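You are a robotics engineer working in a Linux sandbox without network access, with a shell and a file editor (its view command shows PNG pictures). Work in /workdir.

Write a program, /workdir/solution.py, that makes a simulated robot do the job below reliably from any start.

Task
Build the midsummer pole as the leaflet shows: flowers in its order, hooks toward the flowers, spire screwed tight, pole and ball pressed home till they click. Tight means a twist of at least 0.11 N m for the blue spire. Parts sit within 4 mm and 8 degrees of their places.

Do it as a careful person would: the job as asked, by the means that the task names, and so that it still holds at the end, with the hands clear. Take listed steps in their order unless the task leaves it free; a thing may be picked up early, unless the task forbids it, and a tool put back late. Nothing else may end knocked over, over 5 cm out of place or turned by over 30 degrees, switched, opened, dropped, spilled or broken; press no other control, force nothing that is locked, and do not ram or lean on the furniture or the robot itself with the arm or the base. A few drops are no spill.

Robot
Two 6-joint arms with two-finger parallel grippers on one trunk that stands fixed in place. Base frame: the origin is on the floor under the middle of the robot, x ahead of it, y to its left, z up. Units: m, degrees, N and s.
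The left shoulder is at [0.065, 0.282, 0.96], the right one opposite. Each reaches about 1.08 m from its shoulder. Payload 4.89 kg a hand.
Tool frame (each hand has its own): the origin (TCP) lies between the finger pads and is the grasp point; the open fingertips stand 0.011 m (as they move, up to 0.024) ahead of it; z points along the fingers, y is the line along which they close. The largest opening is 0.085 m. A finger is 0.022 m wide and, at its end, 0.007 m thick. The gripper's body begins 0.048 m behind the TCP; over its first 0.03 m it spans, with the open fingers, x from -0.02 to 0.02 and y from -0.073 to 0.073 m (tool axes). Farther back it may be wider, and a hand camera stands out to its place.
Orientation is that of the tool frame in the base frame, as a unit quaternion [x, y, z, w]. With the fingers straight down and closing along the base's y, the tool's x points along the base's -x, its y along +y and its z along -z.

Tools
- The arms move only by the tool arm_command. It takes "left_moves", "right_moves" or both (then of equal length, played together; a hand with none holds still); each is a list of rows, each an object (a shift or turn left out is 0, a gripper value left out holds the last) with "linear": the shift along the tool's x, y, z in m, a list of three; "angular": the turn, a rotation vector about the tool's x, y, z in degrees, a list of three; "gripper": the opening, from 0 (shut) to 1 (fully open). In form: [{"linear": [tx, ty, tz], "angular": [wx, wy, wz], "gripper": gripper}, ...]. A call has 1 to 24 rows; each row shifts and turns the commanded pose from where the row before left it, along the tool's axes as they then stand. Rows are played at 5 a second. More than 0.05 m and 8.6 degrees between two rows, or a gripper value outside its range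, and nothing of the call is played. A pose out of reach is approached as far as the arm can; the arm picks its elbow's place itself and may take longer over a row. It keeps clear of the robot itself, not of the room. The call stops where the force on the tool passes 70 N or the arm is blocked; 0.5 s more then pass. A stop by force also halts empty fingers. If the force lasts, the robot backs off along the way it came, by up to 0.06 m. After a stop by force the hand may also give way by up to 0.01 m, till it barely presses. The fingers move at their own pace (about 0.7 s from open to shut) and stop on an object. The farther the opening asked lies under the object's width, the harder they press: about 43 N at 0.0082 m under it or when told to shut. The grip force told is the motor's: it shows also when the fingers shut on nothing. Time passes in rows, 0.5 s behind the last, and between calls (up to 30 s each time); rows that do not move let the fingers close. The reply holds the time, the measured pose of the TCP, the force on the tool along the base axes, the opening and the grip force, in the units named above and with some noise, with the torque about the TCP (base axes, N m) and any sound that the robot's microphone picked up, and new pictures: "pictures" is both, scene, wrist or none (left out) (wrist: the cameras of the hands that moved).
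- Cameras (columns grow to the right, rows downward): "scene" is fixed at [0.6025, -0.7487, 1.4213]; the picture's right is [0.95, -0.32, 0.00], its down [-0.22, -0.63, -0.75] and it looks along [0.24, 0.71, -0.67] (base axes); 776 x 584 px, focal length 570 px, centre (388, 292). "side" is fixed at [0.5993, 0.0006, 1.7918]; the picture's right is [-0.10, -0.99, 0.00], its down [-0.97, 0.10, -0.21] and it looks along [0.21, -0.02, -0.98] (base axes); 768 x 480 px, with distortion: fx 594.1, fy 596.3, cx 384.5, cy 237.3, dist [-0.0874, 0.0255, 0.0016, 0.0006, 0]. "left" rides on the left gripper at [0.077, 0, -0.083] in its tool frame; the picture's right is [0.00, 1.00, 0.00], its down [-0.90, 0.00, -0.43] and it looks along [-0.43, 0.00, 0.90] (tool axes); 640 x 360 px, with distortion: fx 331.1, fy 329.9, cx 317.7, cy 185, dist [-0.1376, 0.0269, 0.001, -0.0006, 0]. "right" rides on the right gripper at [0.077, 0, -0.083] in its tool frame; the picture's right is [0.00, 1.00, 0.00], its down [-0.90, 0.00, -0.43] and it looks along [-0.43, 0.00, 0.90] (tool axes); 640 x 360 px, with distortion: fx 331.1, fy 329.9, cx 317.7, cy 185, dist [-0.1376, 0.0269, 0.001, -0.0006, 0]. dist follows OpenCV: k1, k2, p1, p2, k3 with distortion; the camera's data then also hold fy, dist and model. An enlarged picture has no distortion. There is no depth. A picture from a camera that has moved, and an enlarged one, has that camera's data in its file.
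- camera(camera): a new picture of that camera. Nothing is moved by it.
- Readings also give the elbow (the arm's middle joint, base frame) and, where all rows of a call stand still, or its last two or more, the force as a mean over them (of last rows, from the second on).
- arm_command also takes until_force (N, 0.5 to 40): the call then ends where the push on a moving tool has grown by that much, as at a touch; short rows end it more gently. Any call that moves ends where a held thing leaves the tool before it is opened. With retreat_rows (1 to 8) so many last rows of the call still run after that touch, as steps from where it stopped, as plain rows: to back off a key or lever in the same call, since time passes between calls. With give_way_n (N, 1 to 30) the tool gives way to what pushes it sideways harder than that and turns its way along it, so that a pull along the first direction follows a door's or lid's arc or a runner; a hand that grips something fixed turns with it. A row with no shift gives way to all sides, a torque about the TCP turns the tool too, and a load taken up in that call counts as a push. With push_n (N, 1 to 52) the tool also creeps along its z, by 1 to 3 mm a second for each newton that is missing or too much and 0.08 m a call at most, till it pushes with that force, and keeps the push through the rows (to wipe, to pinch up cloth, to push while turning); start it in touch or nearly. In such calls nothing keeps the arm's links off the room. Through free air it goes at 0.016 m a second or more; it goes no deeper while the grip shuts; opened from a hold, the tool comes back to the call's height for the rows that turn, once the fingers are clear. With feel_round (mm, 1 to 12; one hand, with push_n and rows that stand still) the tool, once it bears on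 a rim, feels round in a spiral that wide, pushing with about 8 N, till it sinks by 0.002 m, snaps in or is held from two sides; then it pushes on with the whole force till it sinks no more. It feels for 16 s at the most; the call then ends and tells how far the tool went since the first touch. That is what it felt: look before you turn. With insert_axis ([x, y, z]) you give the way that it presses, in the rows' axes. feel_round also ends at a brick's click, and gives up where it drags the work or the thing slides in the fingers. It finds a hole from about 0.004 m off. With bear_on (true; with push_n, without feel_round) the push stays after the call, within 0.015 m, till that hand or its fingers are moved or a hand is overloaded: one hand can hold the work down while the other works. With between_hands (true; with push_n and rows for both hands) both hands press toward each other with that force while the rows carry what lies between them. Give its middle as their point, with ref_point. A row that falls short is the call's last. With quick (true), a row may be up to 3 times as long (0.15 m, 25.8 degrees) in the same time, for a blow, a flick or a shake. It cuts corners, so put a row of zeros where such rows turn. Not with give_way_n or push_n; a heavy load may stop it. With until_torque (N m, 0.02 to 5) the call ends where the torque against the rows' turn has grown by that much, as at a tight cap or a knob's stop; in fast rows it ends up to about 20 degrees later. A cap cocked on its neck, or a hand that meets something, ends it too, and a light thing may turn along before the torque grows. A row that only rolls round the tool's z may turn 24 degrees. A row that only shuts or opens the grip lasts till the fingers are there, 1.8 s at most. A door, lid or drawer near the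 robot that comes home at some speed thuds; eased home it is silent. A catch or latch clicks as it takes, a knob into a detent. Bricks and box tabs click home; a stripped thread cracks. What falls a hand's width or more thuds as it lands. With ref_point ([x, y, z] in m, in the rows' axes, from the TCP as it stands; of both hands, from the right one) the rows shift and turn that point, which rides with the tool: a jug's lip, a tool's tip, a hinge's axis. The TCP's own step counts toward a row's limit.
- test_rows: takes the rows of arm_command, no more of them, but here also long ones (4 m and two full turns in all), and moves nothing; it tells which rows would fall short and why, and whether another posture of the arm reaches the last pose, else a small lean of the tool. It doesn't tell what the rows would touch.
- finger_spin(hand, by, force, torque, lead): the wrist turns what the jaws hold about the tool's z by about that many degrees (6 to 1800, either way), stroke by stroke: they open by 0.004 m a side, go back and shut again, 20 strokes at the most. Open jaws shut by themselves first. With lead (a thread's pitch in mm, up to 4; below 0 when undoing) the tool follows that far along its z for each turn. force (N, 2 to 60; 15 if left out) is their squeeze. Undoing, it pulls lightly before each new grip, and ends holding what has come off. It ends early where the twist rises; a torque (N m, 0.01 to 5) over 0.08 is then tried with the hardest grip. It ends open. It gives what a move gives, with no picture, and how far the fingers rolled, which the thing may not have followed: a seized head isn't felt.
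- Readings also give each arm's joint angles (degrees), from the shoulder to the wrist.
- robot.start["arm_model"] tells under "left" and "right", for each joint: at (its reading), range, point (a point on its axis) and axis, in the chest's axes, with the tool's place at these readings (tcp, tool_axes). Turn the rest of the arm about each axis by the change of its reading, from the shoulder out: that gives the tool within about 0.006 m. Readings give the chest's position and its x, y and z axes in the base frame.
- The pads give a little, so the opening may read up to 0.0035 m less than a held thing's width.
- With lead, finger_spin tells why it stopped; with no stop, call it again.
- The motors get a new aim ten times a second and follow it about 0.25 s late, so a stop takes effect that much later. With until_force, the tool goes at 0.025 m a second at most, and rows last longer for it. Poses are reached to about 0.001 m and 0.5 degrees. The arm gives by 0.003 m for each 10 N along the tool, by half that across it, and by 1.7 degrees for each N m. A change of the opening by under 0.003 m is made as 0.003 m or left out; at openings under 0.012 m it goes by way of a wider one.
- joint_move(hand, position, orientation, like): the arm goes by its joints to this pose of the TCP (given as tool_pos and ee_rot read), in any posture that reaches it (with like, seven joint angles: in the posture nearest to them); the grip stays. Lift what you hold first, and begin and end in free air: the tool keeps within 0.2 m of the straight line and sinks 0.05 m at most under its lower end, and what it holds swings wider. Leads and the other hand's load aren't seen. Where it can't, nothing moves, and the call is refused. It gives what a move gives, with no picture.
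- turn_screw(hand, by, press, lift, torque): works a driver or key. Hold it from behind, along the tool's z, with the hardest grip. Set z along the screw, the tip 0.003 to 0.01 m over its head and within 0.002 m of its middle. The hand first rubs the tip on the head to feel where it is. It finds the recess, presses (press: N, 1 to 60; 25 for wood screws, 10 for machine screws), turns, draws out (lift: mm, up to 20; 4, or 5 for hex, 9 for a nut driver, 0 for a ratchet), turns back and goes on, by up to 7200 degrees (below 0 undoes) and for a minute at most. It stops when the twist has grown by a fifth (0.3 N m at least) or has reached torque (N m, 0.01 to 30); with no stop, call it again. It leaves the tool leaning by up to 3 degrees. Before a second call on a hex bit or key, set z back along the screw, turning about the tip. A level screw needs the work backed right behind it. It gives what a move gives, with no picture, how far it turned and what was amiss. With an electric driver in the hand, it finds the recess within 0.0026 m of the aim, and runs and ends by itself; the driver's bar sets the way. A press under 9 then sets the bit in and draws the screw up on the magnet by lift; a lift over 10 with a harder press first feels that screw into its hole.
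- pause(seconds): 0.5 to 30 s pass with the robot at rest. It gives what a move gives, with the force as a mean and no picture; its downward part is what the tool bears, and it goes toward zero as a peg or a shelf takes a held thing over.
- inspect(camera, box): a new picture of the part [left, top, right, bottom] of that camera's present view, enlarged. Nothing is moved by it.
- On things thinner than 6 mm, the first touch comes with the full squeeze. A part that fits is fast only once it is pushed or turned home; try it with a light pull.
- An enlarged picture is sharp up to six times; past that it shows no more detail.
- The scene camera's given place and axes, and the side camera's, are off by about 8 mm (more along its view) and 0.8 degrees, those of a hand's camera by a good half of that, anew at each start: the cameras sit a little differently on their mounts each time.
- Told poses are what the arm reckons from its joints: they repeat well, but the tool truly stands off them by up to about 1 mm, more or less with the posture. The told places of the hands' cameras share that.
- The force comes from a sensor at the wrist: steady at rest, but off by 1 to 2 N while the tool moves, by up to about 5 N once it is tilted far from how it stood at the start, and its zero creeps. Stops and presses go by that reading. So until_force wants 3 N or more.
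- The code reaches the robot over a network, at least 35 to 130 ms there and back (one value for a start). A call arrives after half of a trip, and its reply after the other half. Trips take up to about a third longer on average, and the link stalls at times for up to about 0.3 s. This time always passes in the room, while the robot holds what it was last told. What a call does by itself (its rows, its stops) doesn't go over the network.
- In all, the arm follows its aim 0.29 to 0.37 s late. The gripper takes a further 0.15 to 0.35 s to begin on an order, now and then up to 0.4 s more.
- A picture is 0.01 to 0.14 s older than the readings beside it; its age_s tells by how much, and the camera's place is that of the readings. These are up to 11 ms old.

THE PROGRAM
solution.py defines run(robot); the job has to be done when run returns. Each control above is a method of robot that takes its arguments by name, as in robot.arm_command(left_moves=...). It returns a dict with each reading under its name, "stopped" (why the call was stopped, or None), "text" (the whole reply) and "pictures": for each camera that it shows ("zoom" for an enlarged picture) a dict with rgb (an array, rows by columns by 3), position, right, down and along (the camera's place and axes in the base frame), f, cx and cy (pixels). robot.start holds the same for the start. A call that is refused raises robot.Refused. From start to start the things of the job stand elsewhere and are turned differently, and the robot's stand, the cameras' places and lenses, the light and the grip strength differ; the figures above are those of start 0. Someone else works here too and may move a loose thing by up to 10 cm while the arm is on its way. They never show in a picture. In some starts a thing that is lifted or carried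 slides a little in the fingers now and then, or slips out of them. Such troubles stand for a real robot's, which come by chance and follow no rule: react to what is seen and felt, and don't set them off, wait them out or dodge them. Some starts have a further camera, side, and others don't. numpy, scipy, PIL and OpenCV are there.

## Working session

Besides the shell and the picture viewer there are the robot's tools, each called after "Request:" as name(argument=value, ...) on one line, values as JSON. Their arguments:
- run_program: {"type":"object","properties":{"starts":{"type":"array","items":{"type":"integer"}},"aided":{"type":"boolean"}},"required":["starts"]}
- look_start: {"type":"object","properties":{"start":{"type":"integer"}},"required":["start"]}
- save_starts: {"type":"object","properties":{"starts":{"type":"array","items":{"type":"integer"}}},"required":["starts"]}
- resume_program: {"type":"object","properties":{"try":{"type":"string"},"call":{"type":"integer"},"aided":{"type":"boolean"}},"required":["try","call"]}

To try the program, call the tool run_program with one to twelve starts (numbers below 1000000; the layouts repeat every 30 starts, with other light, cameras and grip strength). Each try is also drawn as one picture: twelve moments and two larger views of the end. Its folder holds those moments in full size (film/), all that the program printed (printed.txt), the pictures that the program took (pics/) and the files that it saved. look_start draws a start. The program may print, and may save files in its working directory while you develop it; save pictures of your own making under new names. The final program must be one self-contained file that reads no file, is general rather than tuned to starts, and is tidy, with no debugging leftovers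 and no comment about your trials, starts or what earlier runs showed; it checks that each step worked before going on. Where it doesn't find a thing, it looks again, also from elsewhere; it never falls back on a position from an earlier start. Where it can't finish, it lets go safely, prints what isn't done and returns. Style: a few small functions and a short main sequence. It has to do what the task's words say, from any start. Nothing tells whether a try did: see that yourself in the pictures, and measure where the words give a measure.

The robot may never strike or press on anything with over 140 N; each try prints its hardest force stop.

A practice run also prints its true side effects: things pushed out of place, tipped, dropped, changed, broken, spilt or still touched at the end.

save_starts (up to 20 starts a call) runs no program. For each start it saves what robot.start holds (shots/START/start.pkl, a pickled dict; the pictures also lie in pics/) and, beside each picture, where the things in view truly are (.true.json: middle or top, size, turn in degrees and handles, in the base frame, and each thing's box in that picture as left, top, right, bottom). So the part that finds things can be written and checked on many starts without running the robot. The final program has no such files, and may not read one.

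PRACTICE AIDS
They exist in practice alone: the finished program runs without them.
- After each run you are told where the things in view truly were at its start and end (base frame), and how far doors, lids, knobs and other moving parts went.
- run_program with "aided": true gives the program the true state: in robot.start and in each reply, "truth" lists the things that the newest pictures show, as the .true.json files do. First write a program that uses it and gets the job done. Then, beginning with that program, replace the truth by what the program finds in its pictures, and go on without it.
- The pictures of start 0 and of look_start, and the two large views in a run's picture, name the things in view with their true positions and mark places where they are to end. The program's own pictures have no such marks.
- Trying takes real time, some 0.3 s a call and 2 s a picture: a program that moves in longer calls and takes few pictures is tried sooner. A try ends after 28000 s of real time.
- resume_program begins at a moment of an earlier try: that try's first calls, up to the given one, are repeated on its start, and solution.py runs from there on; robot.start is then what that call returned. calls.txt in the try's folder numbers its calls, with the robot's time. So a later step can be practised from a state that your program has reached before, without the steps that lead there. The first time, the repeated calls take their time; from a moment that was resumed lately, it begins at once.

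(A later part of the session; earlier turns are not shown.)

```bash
        raise Mishap(f'the {part.name} did not click')


def screw(bench, arm, part):
    """Turns the spire down in strokes, until a stroke meets a twist well over the one asked right at its start."""
    bench.travel(bench.other(arm), bench.other(arm).home)
    axis = shift(*part.seat[:3, 3])
    stroke = [axis @ turn('z', 35 - 20 * arm.outward - angle) @ arm.grip.pose for angle in (0, 2, 4, 7, *range(10, 71, 5))]
    for _ in range(30):
        arm.set_fingers(arm.grip.width + 10)
        arm.move(stroke[0])
        arm.set_fingers(0)
        check_grip(arm)
        if not arm.follow(stroke[1:], until_torque=.2) and close(arm.pose, stroke[0], 10, 25):
            return
    let_go(arm)
    raise Mishap('the spire does not get tight')


def mount(bench, part):
    kind = part.kind
    arm = next((arm for arm in bench.arms if arm.part), None) or fetch(bench, part)
    align(bench, arm, part)
    lower(arm, part)
    if kind.clicks:
        click(arm, part)
    if kind is SPIRE:
        screw(bench, arm, part)
    let_go(arm)
    part.found, part.placed = part.seat, kind.clicks or kind is SPIRE     # a click or the twist is proof enough
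    if not kind.clicks:
        part.found = measure(bench, arm, part)
        middle = shift(z=kind.waist * MM)
        if not part.placed and not close(part.found @ middle, part.seat @ middle, 3.5, 7):
            raise Mishap(f'the {part.name} is not in its place')
        part.slack, part.placed = as_six(inv(part.seat) @ part.found) * (1, 1, 0, 0, 0, 1), True


def install(bench, part):
    """Mounts the part; after a mishap it draws back and tries again."""
    for _ in range(5):
        try:
            mount(bench, part)
        except Mishap as trouble:
            print(f'Trouble: {trouble}.')
            for arm in bench.arms:
                if arm.holding:
                    withdraw(arm)
                elif arm.part:
                    let_go(arm)
                    part.found = None
        if part.placed:
            return
    raise Mishap(f'the {part.name} could not be mounted')


def stand_back(bench):
    """Puts down what is still in a hand, and takes both hands clear."""
    for arm in sorted(bench.arms, key=lambda arm: arm.part is None):
        try:
            if arm.part:
                ways = ((*handling(bench, arm.part, pose)(arm, arm.grip), pose) for pose in stopovers(bench, arm.part))
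                _, arm.hold, pose = next((way for way in ways if way[0] < 100), (0, arm.hold, arm.part.found))
                put_down(bench, arm, pose)
            bench.travel(arm, arm.home)
        except (Mishap, arm.robot.Refused) as trouble:
            print(f'The {arm.side} hand could not be taken clear: {trouble}.')


def run(robot):
    bench = Bench(robot)
    try:
        bench.survey()
        for part in bench.parts:
            install(bench, part)
    except (Mishap, robot.Refused) as trouble:
        print(f'Stopped: {trouble}. Not done:', ', '.join(part.name for part in bench.parts if not part.placed))
    stand_back(bench)
E
rm src/e_job.py
cat > t12.py <<'E'
# offline: take_stock on the survey views, and the lost sleeve on later overviews
exec(open('/workdir/dev/tv.py').read())
class FR:
    def __init__(s,S): s.start=S
for name in sys.argv[1:]:
    R=Run(name); d=R.dir; B=Bench(FR(pickle.load(open(d+'/start.pkl','rb')))); f=sorted(glob.glob(d+'/state*.pkl'))
    S=pickle.load(open(f[0],'rb')); B.foot.found=S['parts']['foot'][0]; rs=[q for q in R.rec if q['what']=='search']
    V=[R.view(m) for m in rs[0]['views']]; t=time.time(); B.take_stock(V)
    bad=[p.name for p in B.parts if p.found is None or min(norm(p.found[:3,3]-S['parts'][q.name][0][:3,3]) for q in B.parts if q.kind is p.kind)>.003]
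    print(name,'cpu %.0f'%(time.time()-t),'differs',bad,'racks',[None if r.found is None else (r.found[:2,3]*1000).round().tolist() for r in B.racks],flush=True)
    racks=[r.found for r in B.racks]
    pickle.dump(racks,open(d+'/racks.pkl','wb'))
    lost=[q for q in rs if q['part']=='sleeve']
    if lost:
        S=pickle.load(open(f[-1],'rb'))
        for p in [B.foot]+B.parts: p.found,p.placed,p.slack=S['parts'][p.name]
        part=B.parts[11]; kind=part.kind; V=[R.view(m) for m in lost[0]['views']]; B.take_stock(V); print(' stock:',part.found is not None); part.found=None; t=time.time()
        rests=[shift(z=l*MM)@r for l in (0,24) for r in kind.rests]; vac=B.vacancy(kind)
        L=sorted(search(kind,V,rests,vac),key=lambda m:-m.share); print(' cpu %.0f'%(time.time()-t),len(L))
        for m in L[:8]: print('  ',kind.middle(m.pose)*1000,m.pose[:3,2],'%.2f'%m.share,vac(m.pose))
        part.found=L[0].pose; t=time.time(); w=plan(B,part); T=part.pose@w.take
        print(' plan',w.cost,w.arm.side,w.grip.width,w.grip.opening,T[:3,2],None if w.stopover is None else (w.stopover[:3,3],w.stopover[:3,2]),time.time()-t)
E
OMP_NUM_THREADS=1 python t12.py 025_start14 025_start17
```

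```text
025_start14 cpu 20 differs [] racks [[923.0, 257.0], [945.0, -315.0], [760.0, 276.0]]
 stock: False
 cpu 5 144
   [ 887.9  -185.07  751.08] [ 1.    0.02 -0.01] 0.64 True
   [ 887.9  -185.07  751.08] [-1.   -0.02  0.01] 0.64 True
   [ 806.93 -339.95  763.24] [-0.09  0.98  0.17] 0.61 True
   [ 806.93 -339.95  763.24] [ 0.09 -0.98 -0.17] 0.61 True
   [ 804.95 -297.01  768.26] [ 0.03  1.   -0.06] 0.53 True
   [ 804.95 -297.01  768.26] [-0.03 -1.    0.06] 0.53 True
   [ 886.52 -186.21  753.74] [ 0.99 -0.03  0.15] 0.53 True
   [ 886.52 -186.21  753.74] [-0.99  0.03 -0.15] 0.53 True
 plan 40.18171443526421 right 46 60 [-0.01 -0.   -1.  ] (array([ 0.68, -0.16,  0.75]), array([1., 0., 0.])) 0.5621540546417236
025_start17 cpu 21 differs [] racks [[912.0, 223.0], [954.0, -356.0], [778.0, 265.0]]
 stock: False
 cpu 5 150
   [ 891.69 -257.97  750.61] [ 1.    0.06 -0.02] 0.79 True
   [ 891.69 -257.97  750.61] [-1.   -0.06  0.02] 0.79 True
   [ 843.52 -288.42  762.04] [-0.03  0.99  0.11] 0.58 True
   [ 843.52 -288.42  762.04] [ 0.03 -0.99 -0.11] 0.58 True
   [ 840.5  -345.62  763.79] [0.06 1.   0.02] 0.55 True
   [ 840.5  -345.62  763.79] [-0.06 -1.   -0.02] 0.55 True
   [825.73 -57.64 770.67] [-0.05  1.   -0.02] 0.48 True
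   [825.73 -57.64 770.67] [ 0.05 -1.    0.02] 0.48 True
 plan 18.838796775126557 right 23 37 [ 0.69  0.04 -0.72] None 0.0630028247833252
```

```bash
cd /workdir/dev; ls; wc -l src/*; cat src/a_geometry.py src/b_kit.py
```

```text
build.sh
cal0.py
cal19.pkl
fake.py
held.py
kin.py
lib0.py
lib1.py
m1.png
m2.png
meas.py
mo.py
mont.py
o.sh
reach.py
reach2.py
show.sh
src
src_v1
src_v2
src_v3
t.py
t1.py
t10.py
t11.py
t12.py
t2.py
t2b.py
t3.py
t4.py
t5.py
t6.py
t7.py
t8.py
t9.py
tv.py
z_dev.py
   92 src/a_geometry.py
  197 src/b_kit.py
  246 src/c_vision.py
  108 src/d_arm.py
  210 src/e_bench.py
  255 src/f_job.py
 1108 total
"""Builds the midsummer pole kit with two arms.

One arm carries each part while the other watches from the side. Parts are located by fitting
their outlines to the pictures of the hand cameras.

Poses are 4 x 4 matrices in the base frame. A part's own frame has its origin in the middle of
its underside, z up and x away from the robot.
"""
from dataclasses import dataclass
from functools import cache, cached_property
from itertools import product

import cv2
import numpy as np
from numpy.linalg import inv, norm
from scipy.ndimage import uniform_filter1d
from scipy.optimize import least_squares
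from scipy.spatial import Delaunay, cKDTree
from scipy.spatial.distance import cdist
from scipy.spatial.transform import Rotation

MM = 0.001
TABLE = 0.74


class Mishap(Exception):
    """A step did not work out."""


# ---------------------------------------------------------------- geometry

def shift(x=0.0, y=0.0, z=0.0):
    pose = np.eye(4)
    pose[:3, 3] = x, y, z
    return pose


def turn(axes, *degrees):
    pose = np.eye(4)
    pose[:3, :3] = Rotation.from_euler(axes, np.squeeze(degrees), degrees=True).as_matrix()
    return pose


def nudge(six):
    """The pose given by a shift and a rotation vector."""
    pose = shift(*six[:3])
    pose[:3, :3] = Rotation.from_rotvec(six[3:]).as_matrix()
    return pose


def as_six(pose):
    return np.r_[pose[:3, 3], Rotation.from_matrix(pose[:3, :3]).as_rotvec()]


def apply(pose, points):
    return np.asarray(points) @ pose[:3, :3].T + pose[:3, 3]


def close(first, second, millimetres, degrees):
    six = as_six(inv(first) @ second)
    return norm(six[:3]) <= millimetres * MM and norm(six[3:]) <= np.radians(degrees)


def aim(azimuth, tilt):
    """Tool orientation: fingers tilted from straight down toward the azimuth, camera underneath."""
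    return turn('ZY', azimuth, 180 - tilt)


def heading(direction):
    return np.degrees(np.arctan2(direction[1], direction[0]))


def route(start, end, bulge=(0, 0, 0), step=45):
    """Poses, at most a step (mm) apart, on a smooth way from start to end that swings out by the bulge."""
    way, bulge, down = (end - start)[:3, 3], np.array(bulge), aim(0, 0)
    first, last = (Rotation.from_matrix((pose @ down)[:3, :3]).as_euler('ZXY', degrees=True) for pose in (start, end))
    speed = max(norm(6 * u * (1 - u) * way + 3 * (1 - 2 * u) * bulge) for u in np.linspace(0, 1, 9))
    rows = int(max(speed / (step * MM), 1.5 * norm(last - first) / 7.5, 1)) + 1
    poses = []
    for u in np.linspace(0, 1, rows + 1)[1:]:
        share = u * u * (3 - 2 * u)
        poses.append(shift(*start[:3, 3] + share * way + 3 * u * (1 - u) * bulge)
                     @ turn('ZXY', first + share * (last - first)) @ down)
    return poses


def line(start, way, step):
    """Poses from start along the way (m), about step (mm) apart."""
    rows = int(np.ceil(norm(way) / (step * MM)))
    return [shift(*np.multiply(way, k / rows)) @ start for k in range(1, rows + 1)]


# ---------------------------------------------------------------- the kit (sizes in mm)

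def block(xs, ys, zs):
    return np.array(list(product(xs, ys, zs))) * MM


def square(*levels):
    """The corners of squares (half width, height) about the z axis."""
    return np.vstack([block((-half, half), (-half, half), (z,)) for half, z in levels])


def lathe(*rings, at=(0, 0), sides=24):
    """Points on rings (radius, height) about an upright axis."""
    angles = np.arange(sides) * 2 * np.pi / sides
    return np.array([(at[0] + r * np.cos(a), at[1] + r * np.sin(a), z) for r, z in rings for a in angles]) * MM


def globe(radius, height, lowest=0, step=15):
    angles = np.radians(range(lowest, 181, step))
    return lathe(*zip(radius * np.sin(angles), height - radius * np.cos(angles)), sides=360 // step)


def fingertips(opening):
    """How far the fingertips stand ahead of the TCP at this opening."""
    return 24 - 13 * (opening / 85) ** 1.7


@dataclass(eq=False)
class Grip:
    """One way to hold a part."""
    pose: np.ndarray    # of the tool, in the part's frame
    width: float
    opening: float      # before and after
    rank: float         # how poor it is for mounting


SPARE, UNFIT = 12, 100      # ranks of grips for parts that have fallen, and of those that only serve to move a part
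ANY_TILT = [sign * tilt for tilt in range(45, 180, 15) for sign in (1, -1)]


def grips(point, width, bite, tilts, azimuths=(0,), rank=0, frame=np.eye(4)):
    """Grips whose fingertips reach past the point by the bite. The tilts are in order of preference."""
    centre = shift(*np.multiply(point, MM)) @ frame
    return [Grip(centre @ aim(azimuth, tilt) @ shift(z=(bite - fingertips(width)) * MM), width, width + slack, rank + k + tight)
            for (k, tilt), azimuth, (slack, tight) in product(enumerate(tilts), azimuths, ((14, 0), (7, 6)))]


MARKS = ('hole', 'heart')   # flat pieces that lie inside a part's outline


@dataclass(eq=False)
class Kind:
    """What the program knows about one kind of part."""
    shape: list             # convex pieces, each a colour and its corners; the first is the body
    waist: float            # height of the body's middle
    grips: list = ()
    symmetry: int = 360     # turn about z that leaves it the same; 0 if it is round
    twins: list = ()        # further turns, about its middle, that leave it the same
    stands: float = 0       # height of its underside over the table, as supplied
    lies: tuple = ()        # tilts about y at which it can come to rest
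    depth: float = 18       # how far it goes in or on
    waits: tuple = (0, 22)  # where it is held to be measured: in front of its seat, and over its entry
    clicks: bool = False

    def middle(self, pose):
        return apply(pose, (0, 0, self.waist * MM))

    def filling(self, *colours):
        """Points that fill the part's pieces of these colours."""
        clouds = []
        for cloud in (cloud for colour, cloud in self.shape if colour in colours):
            low, high = cloud.min(0) / MM, cloud.max(0) / MM
            spacing = 7 if min(high[:2] - low[:2]) > 50 else 4
            grid = block(*[np.linspace(a, b, int((b - a) / spacing) + 2) for a, b in zip(low, high)])
            clouds += [cloud[::len(cloud) // 60 + 1], grid[Delaunay(cloud).find_simplex(grid, tol=1e-6) >= 0]]
        return np.vstack(clouds)

    @cached_property
    def solid(self):
        return self.filling(*{colour for colour, _ in self.shape} - set(MARKS))

    @cached_property
    def turns(self):
        middle = shift(z=self.waist * MM)
        return [middle @ twin @ turn('z', angle) @ inv(middle)
                for twin in (np.eye(4), *self.twins) for angle in range(0, 360, self.symmetry or 15)]

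    @cached_property
    def supplied(self):
        return shift(z=TABLE + self.stands * MM)

    @cached_property
    def rests(self):
        """Its poses on the bare table, with the middle over the origin."""
        poses = [turn('y', tilt) @ shift(z=-self.waist * MM) for tilt in (0,) * (not self.stands) + self.lies]
        return [shift(z=TABLE - apply(pose, self.solid)[:, 2].min()) @ pose for pose in poses]


def flower(colour):
    petals = [(colour, lathe((4.6, 47), (4.6, 57), at=(8.4 * np.sin(a), 8.4 * np.cos(a)), sides=12))
              for a in np.radians(range(0, 360, 60))]
    heart = [('heart', lathe((4.3, 58)))] * (colour == 'white')    # white petals hardly stand out from the table
    holds = (grips((0, 0, 52), 26, 8.3, (30, 38, 46), (0, 15, 30, 45)) + grips((0, 0, 52), 26, 4, ANY_TILT, rank=SPARE)
             + grips((0, 0, 32), 8, 3, ANY_TILT, rank=SPARE + 6))
    return Kind(petals + heart + [('wood', lathe((3, 0), (4, 1.5), (4, 47)))], 52, holds, 60, stands=6, lies=(80, 180))


def bar(half, hook, depth):
    hooks = [('wood', block(xs, (y - 2.5, y + 2.5), zs))
             for y in (hook, -hook) for xs, zs in (((-37, -11), (3, 8)), ((-41, -37), (3, 13)))]
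    holds = []
    for side in (-1, 1):
        for aside, (rank, tilt) in product((15, 30), enumerate((45, 55, 35))):
            point = (0, side * aside, 1.5 + 11 * np.sin(np.radians(tilt)))
            holds += grips(point, 22, 0, (-tilt,), (90 * side,), rank + aside / 15)
        for sign in (1, -1):
            holds += grips((-26, side * hook, 6.5), 5, -3, np.multiply((35, 50, 130, 145), sign), (90 - 90 * sign,), UNFIT)
    return Kind([('green', block((-11, 11), (-half, half), (0, 14)))] + hooks, 7, holds,
                lies=(90, 180), depth=depth, waits=(35, 20))


def wreath(radius):
    beads = [globe(4.75, 0, step=30) + np.array([0, np.sin(a), np.cos(a)]) * (radius - 4.2) * MM + (0, 0, radius * MM)
             for a in np.radians(range(0, 361, 20))]
    holds = (grips((0, 0, radius), 2 * radius, 4.5, (40, 46, 52))
             + grips((0, 0, radius), 2 * radius, 2.2, (80, -80, 90, -90), rank=SPARE))
    return Kind([('green', np.vstack(pair)) for pair in zip(beads, beads[1:])], radius, holds, 180,
                [turn('x', angle) for angle in range(15, 360, 15)], stands=6, lies=(90,), depth=radius - 7, waits=(34, 0))


def rack(depth, width, height):
    return Kind([('wood', block((-depth / 2, depth / 2), (-width / 2, width / 2), (0, height)))], height, symmetry=180)


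FLOWER_ORDER = ('white', 'blue', 'yellow', 'pink', 'red', 'purple', 'orange')
FLOWER_HOLES = [(-66, 37 * k) for k in range(3, -4, -1)]
BIRCH_HOLES = [(20, 105), (20, -105)]
RACKS = rack(103, 230, 24), rack(89, 230, 24), rack(56, 270, 11)
FOOT = Kind([('green', block((-88, 48), (-135, 135), (6, 24))), ('hole', square((7.4, 24)))]
            + [('hole', lathe((4.4, 24), at=hole)) for hole in FLOWER_HOLES + BIRCH_HOLES], 24)
BIRCH = Kind([('green', lathe((4.5, 48), (12.3, 54), (16.4, 61), (16.8, 67), (15.5, 77), (12.6, 86), (7.3, 95), (2, 100.5))),
              ('pale', lathe((3, 0), (4, 1.5), (4, 48)))], 68,
             grips((0, 0, 66), 33, 9.4, (35, 43, 51)) + grips((0, 0, 66), 33, 8, ANY_TILT, rank=SPARE),
             symmetry=0, stands=6, lies=(79,))
POLE = Kind([('green', lathe((11.9, 18), (11.9, 162))), ('wood', square((6, 0), (7, 2), (7, 18))),
             ('wood', square((5, 162), (5, 231), (3.4, 233.5))), ('steel', lathe((2.6, 234), (2.6, 246), (1.5, 247.7)))], 90,
            grips((0, 0, 82), 24, 8.5, (46, 52), range(0, 90, 15))
            + grips((0, 0, 110), 24, 4.5, (60, -60, 75, -75, 90, -90), range(0, 90, 15), SPARE),
            symmetry=90, stands=6, lies=(90,), clicks=True)
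SLEEVE = Kind([('green', lathe((12, 0), (12, 46)))], 23,
              grips((0, 0, 35), 23, 8.6, (35, 43, 51)) + grips((0, 0, 31), 23, 4.5, ANY_TILT[:8], rank=SPARE)
              + grips((0, 0, 23), 46, 5, (0,), rank=UNFIT, frame=turn('x', 90)),
              symmetry=0, twins=[turn('x', 180)], lies=(90,), depth=72)
SPIRE = Kind([('blue', lathe((13, 0), (13.6, 1), (13.6, 16), (7.1, 36))), ('wood', lathe((3.5, 36), (3.5, 46), (2.3, 48)))], 10,
             grips((0, 0, 17), 27, 8.1, (33,)) + grips((0, 0, 13), 27, 5, ANY_TILT, rank=UNFIT),
             symmetry=0, lies=(90, 108), depth=12)
BALL = Kind([('yellow', globe(12.6, 14.1, 45)), ('yellow', lathe((8.6, 0), (8.6, 5)))], 14.1,
            grips((0, 0, 14.4), 25.4, 6.9, (35, 42)) + grips((0, 0, 14.1), 25.4, 5, ANY_TILT, rank=SPARE),
            symmetry=0, lies=(72, 110, 145, 180), depth=12, clicks=True)
LONG_BAR, SHORT_BAR, LARGE_WREATH, SMALL_WREATH = bar(104, 92, 86), bar(54, 42, 26), wreath(25.3), wreath(20.4)


@dataclass(eq=False)
class Part:
    name: str
    kind: Kind
    parent: 'Part' = None
    offset: tuple = ()          # of its seat from the parent's origin
    found: np.ndarray = None    # where it was last seen
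    placed: bool = False
    slack: tuple = (0,) * 6     # how it sits off its seat, within its play

    @property
    def seat(self):
        return self.parent.pose @ shift(*np.multiply(self.offset, MM))

    @property
    def pose(self):
        return self.seat @ nudge(self.slack) if self.placed else self.found


def leaflet():
    """The foot, and the parts in the order in which the leaflet mounts them."""
    foot = Part('foot', FOOT)
    pole = Part('pole', POLE, foot, (0, 0, 6))
    long_bar, short_bar = Part('long bar', LONG_BAR, pole, (0, 0, 162)), Part('short bar', SHORT_BAR, pole, (0, 0, 222))
    spire = Part('spire', SPIRE, pole, (0, 0, 236))
    return foot, [
        *(Part(f'{colour} flower', flower(colour), foot, (*hole, 6)) for colour, hole in zip(FLOWER_ORDER, FLOWER_HOLES)),
        *(Part(f'{side} birch', BIRCH, foot, (*hole, 6)) for side, hole in zip(('left', 'right'), BIRCH_HOLES)),
        pole, long_bar, Part('sleeve', SLEEVE, pole, (0, 0, 176)), short_bar, spire, Part('ball', BALL, spire, (0, 0, 36)),
        Part('large left wreath', LARGE_WREATH, long_bar, (-25, 92, -34.8)),
        Part('large right wreath', LARGE_WREATH, long_bar, (-25, -92, -34.8)),
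        Part('small left wreath', SMALL_WREATH, short_bar, (-25, 42, -25)),
        Part('small right wreath', SMALL_WREATH, short_bar, (-25, -42, -25))]
```

```bash
cd /workdir/dev; cat src/c_vision.py
```

```text
# ---------------------------------------------------------------- seeing

# hue from, hue to, saturation from, saturation to, least brightness (the table's being 1)
COLOURS = {
    'green': (62, 150, .27, 1, .04), 'wood': (20, 64, .15, .56, .15), 'blue': (205, 240, .38, 1, .04),
    'purple': (252, 300, .3, 1, .04), 'pink': (312, 352, .2, 1, .2), 'red': (-8, 12, .6, 1, .12),
    'orange': (15, 32, .58, 1, .12), 'yellow': (34, 60, .52, 1, .08), 'white': (0, 360, 0, .2, .4),
    'pale': (0, 360, 0, .28, .25), 'heart': (34, 60, .3, 1, .2), 'steel': (0, 360, 0, .3, 0),
}


def camera_pose(picture):
    pose = shift(*picture['position'])
    pose[:3, :3] = Rotation.from_matrix(np.transpose([picture[axis] for axis in ('right', 'down', 'along')])).as_matrix()
    return pose


def sample(image, pixels, outside=0):
    pixels = np.float32(pixels)
    return cv2.remap(image, pixels[..., 0], pixels[..., 1], cv2.INTER_LINEAR, borderValue=outside)


class View:
    """One enlarged picture, sorted into colours."""

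    def __init__(self, picture, mount, grey, distance):
        self.told, self.f = camera_pose(picture), picture['f']
        self.pose = self.told @ mount
        self.centre = np.array([picture['cx'], picture['cy']])
        self.pixel = distance / self.f
        rgb = cv2.GaussianBlur(picture['rgb'].astype(np.float32), (0, 0), 0.8)
        plain = (rgb.min(2) > .75 * rgb.max(2)) & (rgb.max(2) > 70)
        self.grey = np.median(rgb[plain], 0) if grey is None else grey
        self.rgb = rgb / self.grey
        self.hue, self.saturation, self.brightness = cv2.split(cv2.cvtColor(self.rgb, cv2.COLOR_RGB2HSV))
        self.masks = {'gripper': np.float32((self.brightness < .45) & (self.saturation < .25))}

    def flattened(self, image, operation, size):
        """The image without its dark or bright spots that are smaller than size (mm)."""
        width = int(min(size * MM / self.pixel, 200)) | 1
        return cv2.morphologyEx(image, operation, np.ones((width, width)))

    def mask(self, colour):
        if colour not in self.masks:
            if colour == 'hole':
                inside = ((self.brightness < .8 * self.flattened(self.brightness, cv2.MORPH_CLOSE, 30))
                          & (self.mask('green') + self.mask('gripper') > 0))
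            elif colour == 'bright':
                whiteness = self.rgb.min(2)
                inside = (whiteness > 1.1 * self.flattened(whiteness, cv2.MORPH_OPEN, 36)) & (self.mask('white') > 0)
            else:
                first, last, dull, vivid, dark = COLOURS[colour]
                inside = (((self.hue - first) % 360 <= last - first) & (self.brightness >= dark)
                          & (self.saturation >= dull) & (self.saturation <= vivid))
            self.masks[colour] = np.float32(inside)
        return self.masks[colour]

    def project(self, points, pose=np.eye(4)):
        seen = apply(inv(self.pose) @ pose, points)
        return seen[..., :2] / np.maximum(seen[..., 2:], .02) * self.f + self.centre


def outline(shape, pose, view):
    """The shape's outline in a view, by colour: points in the shape's frame, and outward normals."""
    cover = np.zeros(view.hue.shape, np.uint8)
    rims = {}
    for colour, cloud in shape:
        pixels = view.project(cloud, pose)
        ring = cv2.convexHull(np.float32(pixels), returnPoints=False)[:, 0]
        ring = np.r_[ring, ring[0]]
        sides = np.diff(pixels[ring], axis=0)
        way = np.r_[0, np.cumsum(norm(sides, axis=1))]
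        marks = np.linspace(0, way[-1], int(np.clip(way[-1] * view.pixel / (1.5 * MM), 16, 200)), False)
        along = sides[np.searchsorted(way, marks, 'right') - 1]
        points = np.stack([np.interp(marks, way, cloud[ring, k]) for k in range(3)], 1)
        normals = along[:, ::-1] * (1, -1) / norm(along, axis=1)[:, None]
        rims.setdefault(colour, []).append(np.c_[points, normals])
        if colour not in MARKS:
            cv2.fillConvexPoly(cover, np.int32(pixels[ring] * 16), 1, shift=4)
    for colour, rim in rims.items():
        points, normals = np.hsplit(np.vstack(rim), [3])
        beyond = np.rint(view.project(points, pose) + 2 * normals).astype(int)
        keep = ((beyond >= 4) & (beyond < np.array(cover.shape[::-1]) - 4)).all(1)
        if colour not in MARKS:
            keep[keep] = cover[beyond[keep, 1], beyond[keep, 0]] == 0
        if keep.any():
            yield colour, points[keep], normals[keep]


def edges(shape, pose, view, span):
    """Looks across the outline, up to span (m) either way, for an edge with the right colour inside.

    Gives the outline's points, their normals, the pixels of their edges, and the number of
    points that the gripper does not hide.
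    """
    found, looked = [np.zeros((0, 7))], 0
    step = max(span / view.pixel / 8, .6)
    places = np.arange(-9, 10)
    for colour, points, normals in outline(shape, pose, view):
        pixels = view.project(points, pose)
        lines = pixels[:, None] + np.arange(-11.5, 12)[:, None] * step * normals[:, None]
        rgb = sample(view.rgb, lines)
        inside, hidden, tone = (uniform_filter1d(values, 3, axis=1)[:, 1:-1] for values in (
            sample(view.mask(colour), lines), sample(view.mask('gripper'), lines, 1), np.log(rgb + .1)))
        change = tone[:, 3:] - tone[:, :-3]
        contrast = norm(change - .7 * change.mean(2, keepdims=True), axis=2)    # shading counts for less than tint
        strength = inside[:, :-3] * (1 - .5 * inside[:, 3:]) * contrast / (contrast + .1)
        best = np.argmax(strength - .015 * np.abs(places), 1)
        rows = np.arange(len(best))
        near = best[:, None] + np.arange(5)
        steepness = np.sum(np.diff(rgb, axis=1) ** 2, 2)[rows[:, None], near] ** 2 + 1e-12
        offset = np.average(near - 11, 1, steepness) * step
        sharp = strength[rows, best] > .22
        if colour != 'hole':
            sharp &= hidden[rows, best + 3] < .6
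            looked -= np.sum((hidden[:, 12] > .5) & ~sharp)
        looked += len(rows)
        found.append(np.c_[points, normals, pixels + offset[:, None] * normals][sharp])
    return *np.hsplit(np.vstack(found), [3, 5]), looked


def misses(pose, view, points, normals, pixels):
    """How far (m) the outline stands off the edges, and how that changes with the pose."""
    local = inv(view.pose) @ pose
    seen = apply(local, points)
    flat = seen[:, :2] / seen[:, 2:]
    miss = np.sum((flat - (pixels - view.centre) / view.f) * normals, 1) * seen[:, 2]
    slope = np.c_[normals, -np.sum(normals * flat, 1)] @ local[:3, :3]
    return miss, np.c_[slope, np.cross(points, slope)]


@dataclass
class Match:
    """A fitted pose, with the number of outline points that match and that were looked for in each view."""
    pose: np.ndarray
    matched: np.ndarray
    looked: np.ndarray

    @property
    def share(self):
        return self.matched.sum() / (self.looked.sum() + 10)


def fit(shape, guess, views, frame, freedom, spans=(8, 8, 5, 3, 2, 1.2, 1.2)):
    """Moves the shape onto its edges in the views.

    freedom tells how far it may stray from the guess along and about the frame's axes (mm, degrees).
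    """
    stiffness = 1 / np.maximum(np.r_[np.multiply(freedom[:3], MM), np.radians(freedom[3:])], 1e-6) ** 2
    shape = [(colour, apply(inv(frame) @ guess, cloud)) for colour, cloud in shape]
    pose = frame
    for span in np.multiply(spans, MM):
        found = [edges(shape, pose, view, span) for view in views]
        for _ in range(2):
            each = [misses(pose, view, *seen[:3]) for view, seen in zip(views, found)]
            miss, slope = map(np.concatenate, zip(*each))
            weight = 1 / (1 + (3 * miss / span) ** 2) ** 2 / MM ** 2
            pull = slope.T @ (weight * miss) + stiffness * as_six(inv(frame) @ pose)
            pose = pose @ nudge(-np.linalg.solve(slope.T * weight @ slope + np.diag(stiffness), pull))
    matched = [np.sum(np.abs(miss) < max(.7 * MM, 1.2 * view.pixel)) for (miss, _), view in zip(each, views)]
    return Match(pose @ inv(frame) @ guess, np.array(matched), np.array([seen[3] for seen in found]))


def best_of(matches):
    return max(matches, key=lambda match: match.share, default=Match(None, np.zeros(1), np.zeros(1)))


def fit_resting(kind, guess, views):
    """Fits a part that rests on something. Only a fallen one that is seen from several sides may leave its level."""
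    fallen = guess[2, 2] < .99
    free = fallen and len(views) > 1
    frame = shift(*kind.middle(guess)) @ turn('z', heading(guess[:3, 2]))
    freedom = (15, 15, 4 * free, 5 * bool(free and kind.symmetry), 10 * free, 30 * bool(fallen or kind.symmetry))
    angles = range(0, kind.symmetry, 20) if 0 < kind.symmetry <= 90 else (0,)
    return best_of(fit(kind.shape, guess @ turn('z', angle), views, frame, freedom, (14, 9, 6, 3, 2, 1.2, 1.2))
                   for angle in angles)


CELL = 3
GRID = block(range(540, 1180, CELL), range(-640, 640, CELL), (0,)).reshape(214, -1, 3)


def occupancy(colour, z, views):
    """For each cell of the grid at the level z, the share of the views that show the colour there."""
    pixels = [view.project(GRID + (0, 0, z)) for view in views]
    votes = sum(sample(view.mask(colour), spots) for view, spots in zip(views, pixels))
    voters = sum(1 - sample(view.mask('gripper'), spots, 1) for view, spots in zip(views, pixels))
    return votes / (voters + 2)


def guesses(kind, rest, views, mask):
    """Poses at which the section of the part's body fills a patch of the mask, with none of it around."""
    z = kind.middle(rest)[2]
    filled = occupancy(mask, z, views)
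    body = apply(rest, kind.filling(kind.shape[0][0]))
    section = body[np.abs(body[:, 2] - z) < 4 * MM]
    half = int(norm(section[:, :2], axis=1).max() / MM / CELL) + 5
    period = kind.symmetry if rest[2, 2] > .99 else 360
    long = half > 10 and period >= 180
    yaws, scores = range(0, 180, 6) if long else (0,), []
    for yaw in yaws:
        inner = np.zeros((2 * half + 1,) * 2, np.float32)
        inner[tuple(np.rint(apply(turn('z', yaw), section)[:, :2].T / MM / CELL + half).astype(int))] = 1
        inner = cv2.morphologyEx(inner, cv2.MORPH_CLOSE, np.ones((3, 3)))
        outer = cv2.dilate(inner, np.ones((7, 7))) - inner
        scores.append(cv2.filter2D(filled, -1, inner / inner.sum() - outer / outer.sum()))
    score, yaw = np.max(scores, 0), np.take(yaws, np.argmax(scores, 0))
    peaks = (score == cv2.dilate(score, np.ones((13, 13)))) & (score > max(.3 * score.max(), .05))
    for k in np.argsort(-score[peaks])[:16]:
        for extra in range(0, 360, 180 if long else 45) if period == 360 else (0,):
            yield shift(*GRID[peaks][k]) @ turn('z', yaw[peaks][k] + extra) @ rest


def search(kind, views, rests=(), possible=lambda pose: True):
    """Places where the views may show such a part, standing as supplied or in one of the rests."""
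    colour = kind.shape[0][0]
    masks = {'white': ['bright'], 'green': ['green', 'hole'][:1 + bool(rests)]}.get(colour, [colour])
    return [fit_resting(kind, guess, views) for rest in (kind.supplied, *rests) for mask in masks
            for guess in guesses(kind, rest, views, mask) if possible(guess)]


def calibrate(foot, views_by_arm):
    """Finds how the cameras truly sit on their hands from views of the foot; gives the mounts and the foot's pose."""
    spread = np.r_[np.tile([4 * MM] * 3 + [np.radians(.5)] * 3, 2), 1, 1, 1]
    views = sum(views_by_arm, [])

    def unpack(values):
        mounts = [nudge(six) for six in values[:12].reshape(2, 6)]
        for mount, own in zip(mounts, views_by_arm):
            for view in own:
                view.pose = view.told @ mount
        return mounts, foot @ nudge(np.r_[values[12:14], 0, 0, 0, values[14]])

    def errors(values):
        pose = unpack(values)[1]
        return np.concatenate([misses(pose, view, *seen[:3])[0] / MM for view, seen in zip(views, found)]
                              + [2 * values / spread])

    values = np.zeros(15)
    for span in (14, 14, 8, 4, 2, 1.5):
        pose = unpack(values)[1]
        found = [edges(FOOT.shape, pose, view, span * MM) for view in views]
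        values = least_squares(errors, values, x_scale=MM, loss='cauchy', f_scale=span / 4).x
    return unpack(values)
```

```bash
cd /workdir/dev; cat src/d_arm.py
```

```text
# ---------------------------------------------------------------- arms

REACH = 0.812   # longest way from shoulder to wrist that is used


@cache
def gripper_boxes(opening):
    """The gripper as boxes in the tool frame (lowest and highest corner), for an opening in mm."""
    half, tip = opening / 2, fingertips(max(opening - 12, 0))
    finger = [((-11, half, tip - 8), (11, half + 7, tip)), ((-11, half, tip - 37), (11, half + 12.5, tip - 8)),
              ((-14, half, -48), (14, half + 24, tip - 37))]
    other = [((a[0], -b[1], a[2]), (b[0], -a[1], b[2])) for a, b in finger]
    body = [((-20, -73, -85), (20, 73, -48)), ((-56, -62, -300), (45, 62, -85)), ((45, -22, -124), (104, 22, -90))]
    return np.array(finger + other + body) * MM


def gap(points, pose, boxes):
    """The least distance from boxes that ride on the pose to the points; the table, being well known, counts less."""
    local = apply(inv(pose), points)
    local = local[((local > boxes.min((0, 1)) - .03) & (local < boxes.max((0, 1)) + .03)).all(1), None]
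    lowest = pose[2, 3] + (boxes * pose[2, :3]).min(1).sum(1).min()
    return min(np.maximum(boxes[:, 0] - local, local - boxes[:, 1]).max(2).min(initial=.03), lowest - TABLE + 4 * MM
               if lowest > TABLE - MM else -1)


class Arm:
    """One arm with its hand and its camera."""

    def __init__(self, robot, side):
        self.robot, self.side, self.outward = robot, side, 1 if side == 'left' else -1
        self.read(robot.start)
        self.heard = ''
        self.home = shift(.58, .36 * self.outward, 1.06) @ aim(-20 * self.outward, 20)
        self.lens = robot.start['pictures'][side]
        self.camera = inv(self.pose) @ camera_pose(self.lens)
        self.mount, self.grey = np.eye(4), None
        self.part = self.grip = self.hold = None    # what it holds, how, and the tool's pose in that part's frame

    @property
    def holding(self):
        return self.part is not None and 1 < self.opening < self.grip.width + 4

    def read(self, reply):
        self.pose = shift(*reply[f'{self.side}_tool_pos'])
        self.pose[:3, :3] = Rotation.from_quat(reply[f'{self.side}_ee_rot']).as_matrix()
        self.opening = reply[f'{self.side}_opening'] / MM

    def follow(self, poses, opening=None, **options):
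        """Plays the poses as rows; tells whether nothing stopped it."""
        steps = [as_six(inv(before) @ pose) for before, pose in zip([self.pose] + poses, poses)]
        rows = [{'linear': step[:3].tolist(), 'angular': np.degrees(step[3:]).tolist()} for step in steps]
        if opening is not None:
            rows[0]['gripper'] = opening / 85
        for first in range(0, len(rows), 24):
            reply = self.robot.arm_command(**{f'{self.side}_moves': rows[first:first + 24]}, **options)
            self.read(reply)
            self.heard += reply['text'].partition('heard')[2]
            if reply['stopped']:
                return False
        return True

    def move(self, target, bulge=(0, 0, 0), **options):
        return self.follow(route(self.pose, target, bulge, 28 if self.part else 45) + [target], **options)

    def set_fingers(self, opening):
        self.follow([self.pose], opening)

    def eye_on(self, point, distance, azimuth, tilt):
        """The tool pose from which the camera looks at the point."""
        return shift(*point) @ aim(azimuth, tilt) @ shift(*-apply(self.camera, (0, 0, distance)))

    def view(self, point, height):
        """An enlarged picture of the point that is at least so high (m) there, if the lens allows."""
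        seen = apply(inv(self.pose @ self.camera), point)
        size = np.array(self.lens['rgb'].shape[1::-1])
        half = size / 2 * min(height / seen[2] * self.lens['f'] / size[1], 1)
        centre = np.clip(seen[:2] / seen[2] * self.lens['f'] + (self.lens['cx'], self.lens['cy']), half, size - half)
        reply = self.robot.inspect(camera=self.side, box=[round(edge) for edge in (*centre - half, *centre + half)])
        view = View(reply['pictures']['zoom'], self.mount, self.grey, seen[2])
        self.grey = view.grey
        return view

    def posture(self, pose):
        """For a tool pose: the way from shoulder to wrist, the last joint's angle, and points along the arm."""
        along = pose[:3, 2]
        hand = pose[:3, 3] - .242 * along
        shoulder = np.array([.06, .42 * self.outward, .96])
        way = hand - shoulder
        pan = np.arctan2(way[1], way[0]) + self.outward * np.arcsin(min(.133 / norm(way[:2]), 1))
        across = np.array([-np.sin(pan), np.cos(pan), 0])
        link = np.cross(along, across) / norm(np.cross(along, across))
        wrist = hand - .1 * link + .133 * self.outward * across
        points = [*np.linspace(pose[:3, 3], hand, 4), hand - .1 * link, *np.linspace(wrist, shoulder, 6)[:3]]
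        return norm(wrist - shoulder), heading((-link @ pose[:3, 0], link @ pose[:3, 1])), np.array(points)

    def strain(self, pose):
        """How awkward a tool pose is; over 100 if the arm cannot take it."""
        stretch, roll, points = self.posture(pose)
        sideways = abs(pose[:3, 2] @ (points[5] - points[4])) > .12     # the wrist's axes would fall in line
        impossible = stretch > REACH or abs(roll) > 160 or sideways or points[4, 2] < TABLE + .08
        return abs(roll) / 60 + 100 * max(stretch - .77, 0) + 100 * impossible

    def room(self, pose, opening, points):
        """How far gripper and wrist stand from the points."""
        wrist = cdist(self.posture(pose)[2][4:7], points[points[:, 2] > TABLE + .1]).min(initial=1) - .06
        return min(gap(points, pose, gripper_boxes(round(opening))), wrist)
```

```bash
cd /workdir/dev; cat src/e_bench.py
```

```text
# ---------------------------------------------------------------- the bench

# Points looked at from above: x, y (both for the left hand), azimuth and tilt. Later rounds look from elsewhere.
LOOKOUTS = [((.84, .27, -45, 6), (.98, .27, 0, 8), (.77, .20, 0, -12)),
            ((.72, .08, 10, -12), (.90, .42, -20, 10), (.88, .02, -70, 15))]
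CALIBRATION = ((-20, 8), (15, 30), (-60, 40))     # azimuths and tilts from which the foot is looked at
ELBOW_ROOM = .17    # least distance between the two arms' middle lines


class Bench:
    """The two arms, the parts, and what is known about where they are."""

    def __init__(self, robot):
        self.arms = [Arm(robot, 'left'), Arm(robot, 'right')]
        self.foot, self.parts = leaflet()
        self.racks = [Part('rack', kind) for kind in RACKS]

    def other(self, arm):
        return self.arms[arm is self.arms[0]]

    def obstacles(self, without=None):
        absent = [without] + [arm.part for arm in self.arms]
        return np.vstack([apply(part.pose, part.kind.solid) for part in [self.foot] + self.racks + self.parts
                          if part.pose is not None and part not in absent] or [np.zeros((0, 3))])

    def apart(self, arm, pose):
        """How far the arm is from the other one when its tool has that pose."""
        other = self.other(arm)
        return cdist(arm.posture(pose)[2], other.posture(other.pose)[2]).min()

    def clear_way(self, arm, target, opening):
        """The bulge of the shortest way to the target that is in reach and keeps clear of things."""
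        points = self.obstacles()

        def room(pose):
            free = min(arm.room(pose, opening, points), self.apart(arm, pose) - ELBOW_ROOM + .025)
            if not arm.part:
                return free
            load = np.array([[arm.part.kind.solid.min(0), arm.part.kind.solid.max(0)]])
            return min(free, gap(points, pose @ inv(arm.hold), load))

        ends = [(end[:3, 3], room(end) - 2 * MM) for end in (arm.pose, target)]
        options = []
        for back, rise in sorted(product((0, .1, .2, .3), (0, .05, .1, .16, .24, .32)), key=norm):
            fault = 0
            for pose in route(arm.pose, target, (-back, 0, rise))[:-1]:
                wanted = min(.025, *(free + .1 * norm(pose[:3, 3] - end) for end, free in ends))
                fault += max(wanted - room(pose), 0) + .01 * (arm.strain(pose) > 100)
            options.append((fault, (-back, 0, rise)))
            if not fault:
                break
        return min(options)[1]

    def travel(self, arm, target, opening=None):
        """Moves a hand through free air, after sending the other hand home if it is in the way."""
        other = self.other(arm)
        if min(self.apart(arm, pose) for pose in route(arm.pose, target)) < ELBOW_ROOM and not other.part:
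            other.move(other.home, self.clear_way(other, other.home, other.opening))
        if not arm.move(target, self.clear_way(arm, target, opening or arm.opening), opening=opening):
            raise Mishap(f'the {arm.side} arm was stopped on its way')

    def look(self, arm, point, distance, azimuth, tilt, height=1):
        """A picture of the point; the hand leans more or keeps farther off where it has to."""
        points = self.obstacles()
        poses = [arm.eye_on(point, distance + farther, azimuth * arm.outward, tilt + more)
                 for more, farther in product((0, 15, 30), (0, .06, .12))]
        self.travel(arm, min(poses, key=lambda pose: arm.strain(pose) > 100 or arm.room(pose, 85, points) < .02))
        return arm.view(point, height)

    def overviews(self):
        """Yields rounds of pictures of the whole table."""
        for lookouts in LOOKOUTS:
            yield [self.look(arm, (x, y * arm.outward - .04, TABLE), .45, azimuth, tilt)
                   for arm in self.arms for x, y, azimuth, tilt in lookouts]

    def vacancy(self, kind):
        """A test of whether such a part, at some pose, would be clear of what is known to be there."""
        tree = cKDTree(self.obstacles())
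        return lambda pose: np.mean(tree.query(apply(pose, kind.solid), distance_upper_bound=4 * MM)[0] < 1) < .4

    def take_stock(self, views):
        """Finds the racks and the loose parts that stand as supplied, the surest first."""
        loose = self.racks + [part for part in self.parts if not part.placed]
        for part in loose:
            part.found = None
        matches = [(kind, match) for kind in dict.fromkeys(part.kind for part in loose)
                   for match in search(kind, views, possible=self.vacancy(kind)) if match.share > .38]
        for kind, match in sorted(matches, key=lambda pair: -pair[1].share):
            part = next((part for part in loose if part.kind is kind and part.found is None), None)
            if part and self.vacancy(kind)(match.pose):
                part.found = match.pose

    def find(self, part):
        """Looks for a part that is not where it was: it may lie any way up on the table, the foot or a rack."""
        kind, size = part.kind, .06 + np.ptp(part.kind.solid, axis=0).max()
        rests = [shift(z=level * MM) @ rest for level in (0, 24) for rest in kind.rests]
        for views in self.overviews():
            self.take_stock(views)
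            part.found = None
            vacant = self.vacancy(kind)
            leads = sorted(search(kind, views, rests, vacant), key=lambda match: -match.share)
            spots = [kind.middle(match.pose) for match in leads if match.share > .2 and vacant(match.pose)]
            for spot in [spot for k, spot in enumerate(spots) if cdist([spot], spots[:k] or [(0, 0, 0)]).min() > .03][:3]:
                arm = self.arms[int(spot[1] < self.foot.pose[1, 3])]
                closer = [self.look(arm, spot, .24, azimuth, tilt, size) for azimuth, tilt in ((-55, 20), (0, -5), (45, 15))]
                matches = search(kind, closer, rests, lambda pose: norm(kind.middle(pose) - spot) < .04 and vacant(pose))
                match = best_of(match for match in matches if vacant(match.pose))
                if match.share > .4:
                    part.found = match.pose
                    return
        raise Mishap(f'the {part.name} is not found')

    def find_foot(self):
        """Looks for the foot anew, from where the hands stand."""
        views = [arm.view(self.foot.pose[:3, 3], 1) for arm in self.arms]
        match = best_of(search(FOOT, views, possible=lambda pose: close(pose, self.foot.pose, 150, 60)))
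        if match.share > .25:
            self.foot.found = match.pose

    def survey(self):
        """Calibrates the cameras on the foot, then finds the parts."""
        for views in self.overviews():
            foot = best_of(match for view in views for match in search(FOOT, [view]))
            if foot.share > .3:
                break
        else:
            raise Mishap('the foot is not found')
        closer = [[self.look(arm, apply(foot.pose, (-.02, 0, .024)), .32, azimuth, tilt, .22)
                   for azimuth, tilt in CALIBRATION] for arm in self.arms]
        guess = max(foot.pose, foot.pose @ shift(-.04) @ turn('z', 180),
                    key=lambda pose: sum(fit_resting(FOOT, pose, [view]).share for view in sum(closer, [])))
        mounts, self.foot.found = calibrate(guess, [closer[0] + views[:3], closer[1] + views[3:]])
        for arm, mount in zip(self.arms, mounts):
            arm.mount = mount
        self.take_stock(views)


# ---------------------------------------------------------------- choosing a grip

@dataclass
class Plan:
    """How to move a part from one pose to another."""
    cost: float
    arm: Arm = None
    grip: Grip = None
    take: np.ndarray = None         # the tool's pose on the part at the first pose
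    hold: np.ndarray = None         # and at the second, which may differ by a symmetry of the part
    stopover: np.ndarray = None     # the second pose, if it is not the seat


def handling(bench, part, pose, rise=45):
    """A function that tells how well an arm can use a grip on the part at that pose: the cost, and the tool's pose on it."""
    points = np.vstack([bench.obstacles(without=part), apply(pose, part.kind.solid)])
    points = points[norm(points - pose[:3, 3], axis=1) < .45]

    @cache
    def best(arm, grip):
        options = [(100, None)]
        for hold in (symmetry @ grip.pose for symmetry in part.kind.turns):
            tool = pose @ hold
            if abs(tool[2, 1]) < .3 and tool[2, 2] < .1:
                cost = max(arm.strain(tool), arm.strain(shift(z=rise * MM) @ tool)) + 30 * abs(tool[2, 1])
                if cost < 100:
                    room = arm.room(tool, grip.opening, points) / MM
                    options.append((cost + max(5 - room, 0) ** 2 + 100 * (room < 1), hold))
        return min(options, key=lambda option: option[0])
    return best


def cheapest(bench, part, here, there, mounting=True):
    """The best plan from one handling to another."""
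    best = Plan(100)
    for grip, arm in product(sorted(part.kind.grips, key=lambda grip: grip.rank), bench.arms):
        cost = grip.rank / (1 if mounting else 10) + 5 - 10 * part.pose[1, 3] * arm.outward
        if cost < best.cost and cost + here(arm, grip)[0] < best.cost:
            (first, take), (second, hold) = here(arm, grip), there(arm, grip)
            best = min(best, Plan(cost + first + second, arm, grip, take, hold), key=lambda plan: plan.cost)
    return best


def stopovers(bench, part):
    """Yields poses in which the part could be put down on free patches of the table."""
    tree = cKDTree(bench.obstacles(without=part)[:, :2])
    spots = list(block((700, 750, 800), range(-440, 441, 40), (0,)))
    spots.sort(key=lambda spot: norm((spot - part.pose[:3, 3])[:2]) - 5 * min(tree.query(spot[:2])[0], .1))
    for spot, rest, yaw in product(spots[:6], part.kind.rests, sorted(range(-180, 180, 30), key=abs)):
        pose = shift(*spot) @ turn('z', yaw) @ rest
        body = apply(pose, part.kind.solid)[:, :2]
        if tree.query(body)[0].min() > .015 and body[:, 0].min() > .63:
            yield pose


def plan(bench, part):
    """The best plan that takes the part to its seat, or else to a stopover where it can be gripped anew."""
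    here, seat = handling(bench, part, part.pose), handling(bench, part, part.seat, part.kind.depth + 3)
    best = cheapest(bench, part, here, seat)
    for pose in stopovers(bench, part) if best.cost > 45 else ():
        between = handling(bench, part, pose)
        first = cheapest(bench, part, here, between, mounting=False)
        if first.arm:
            first.cost += 5 + min(cheapest(bench, part, between, seat).cost, 50 - 10 * pose[2, 2])
            first.stopover = pose
            best = min(best, first, key=lambda plan: plan.cost)
        if best.cost < 45:
            break
    if not best.arm:
        raise Mishap(f'there is no room to take the {part.name}')
    return best
```

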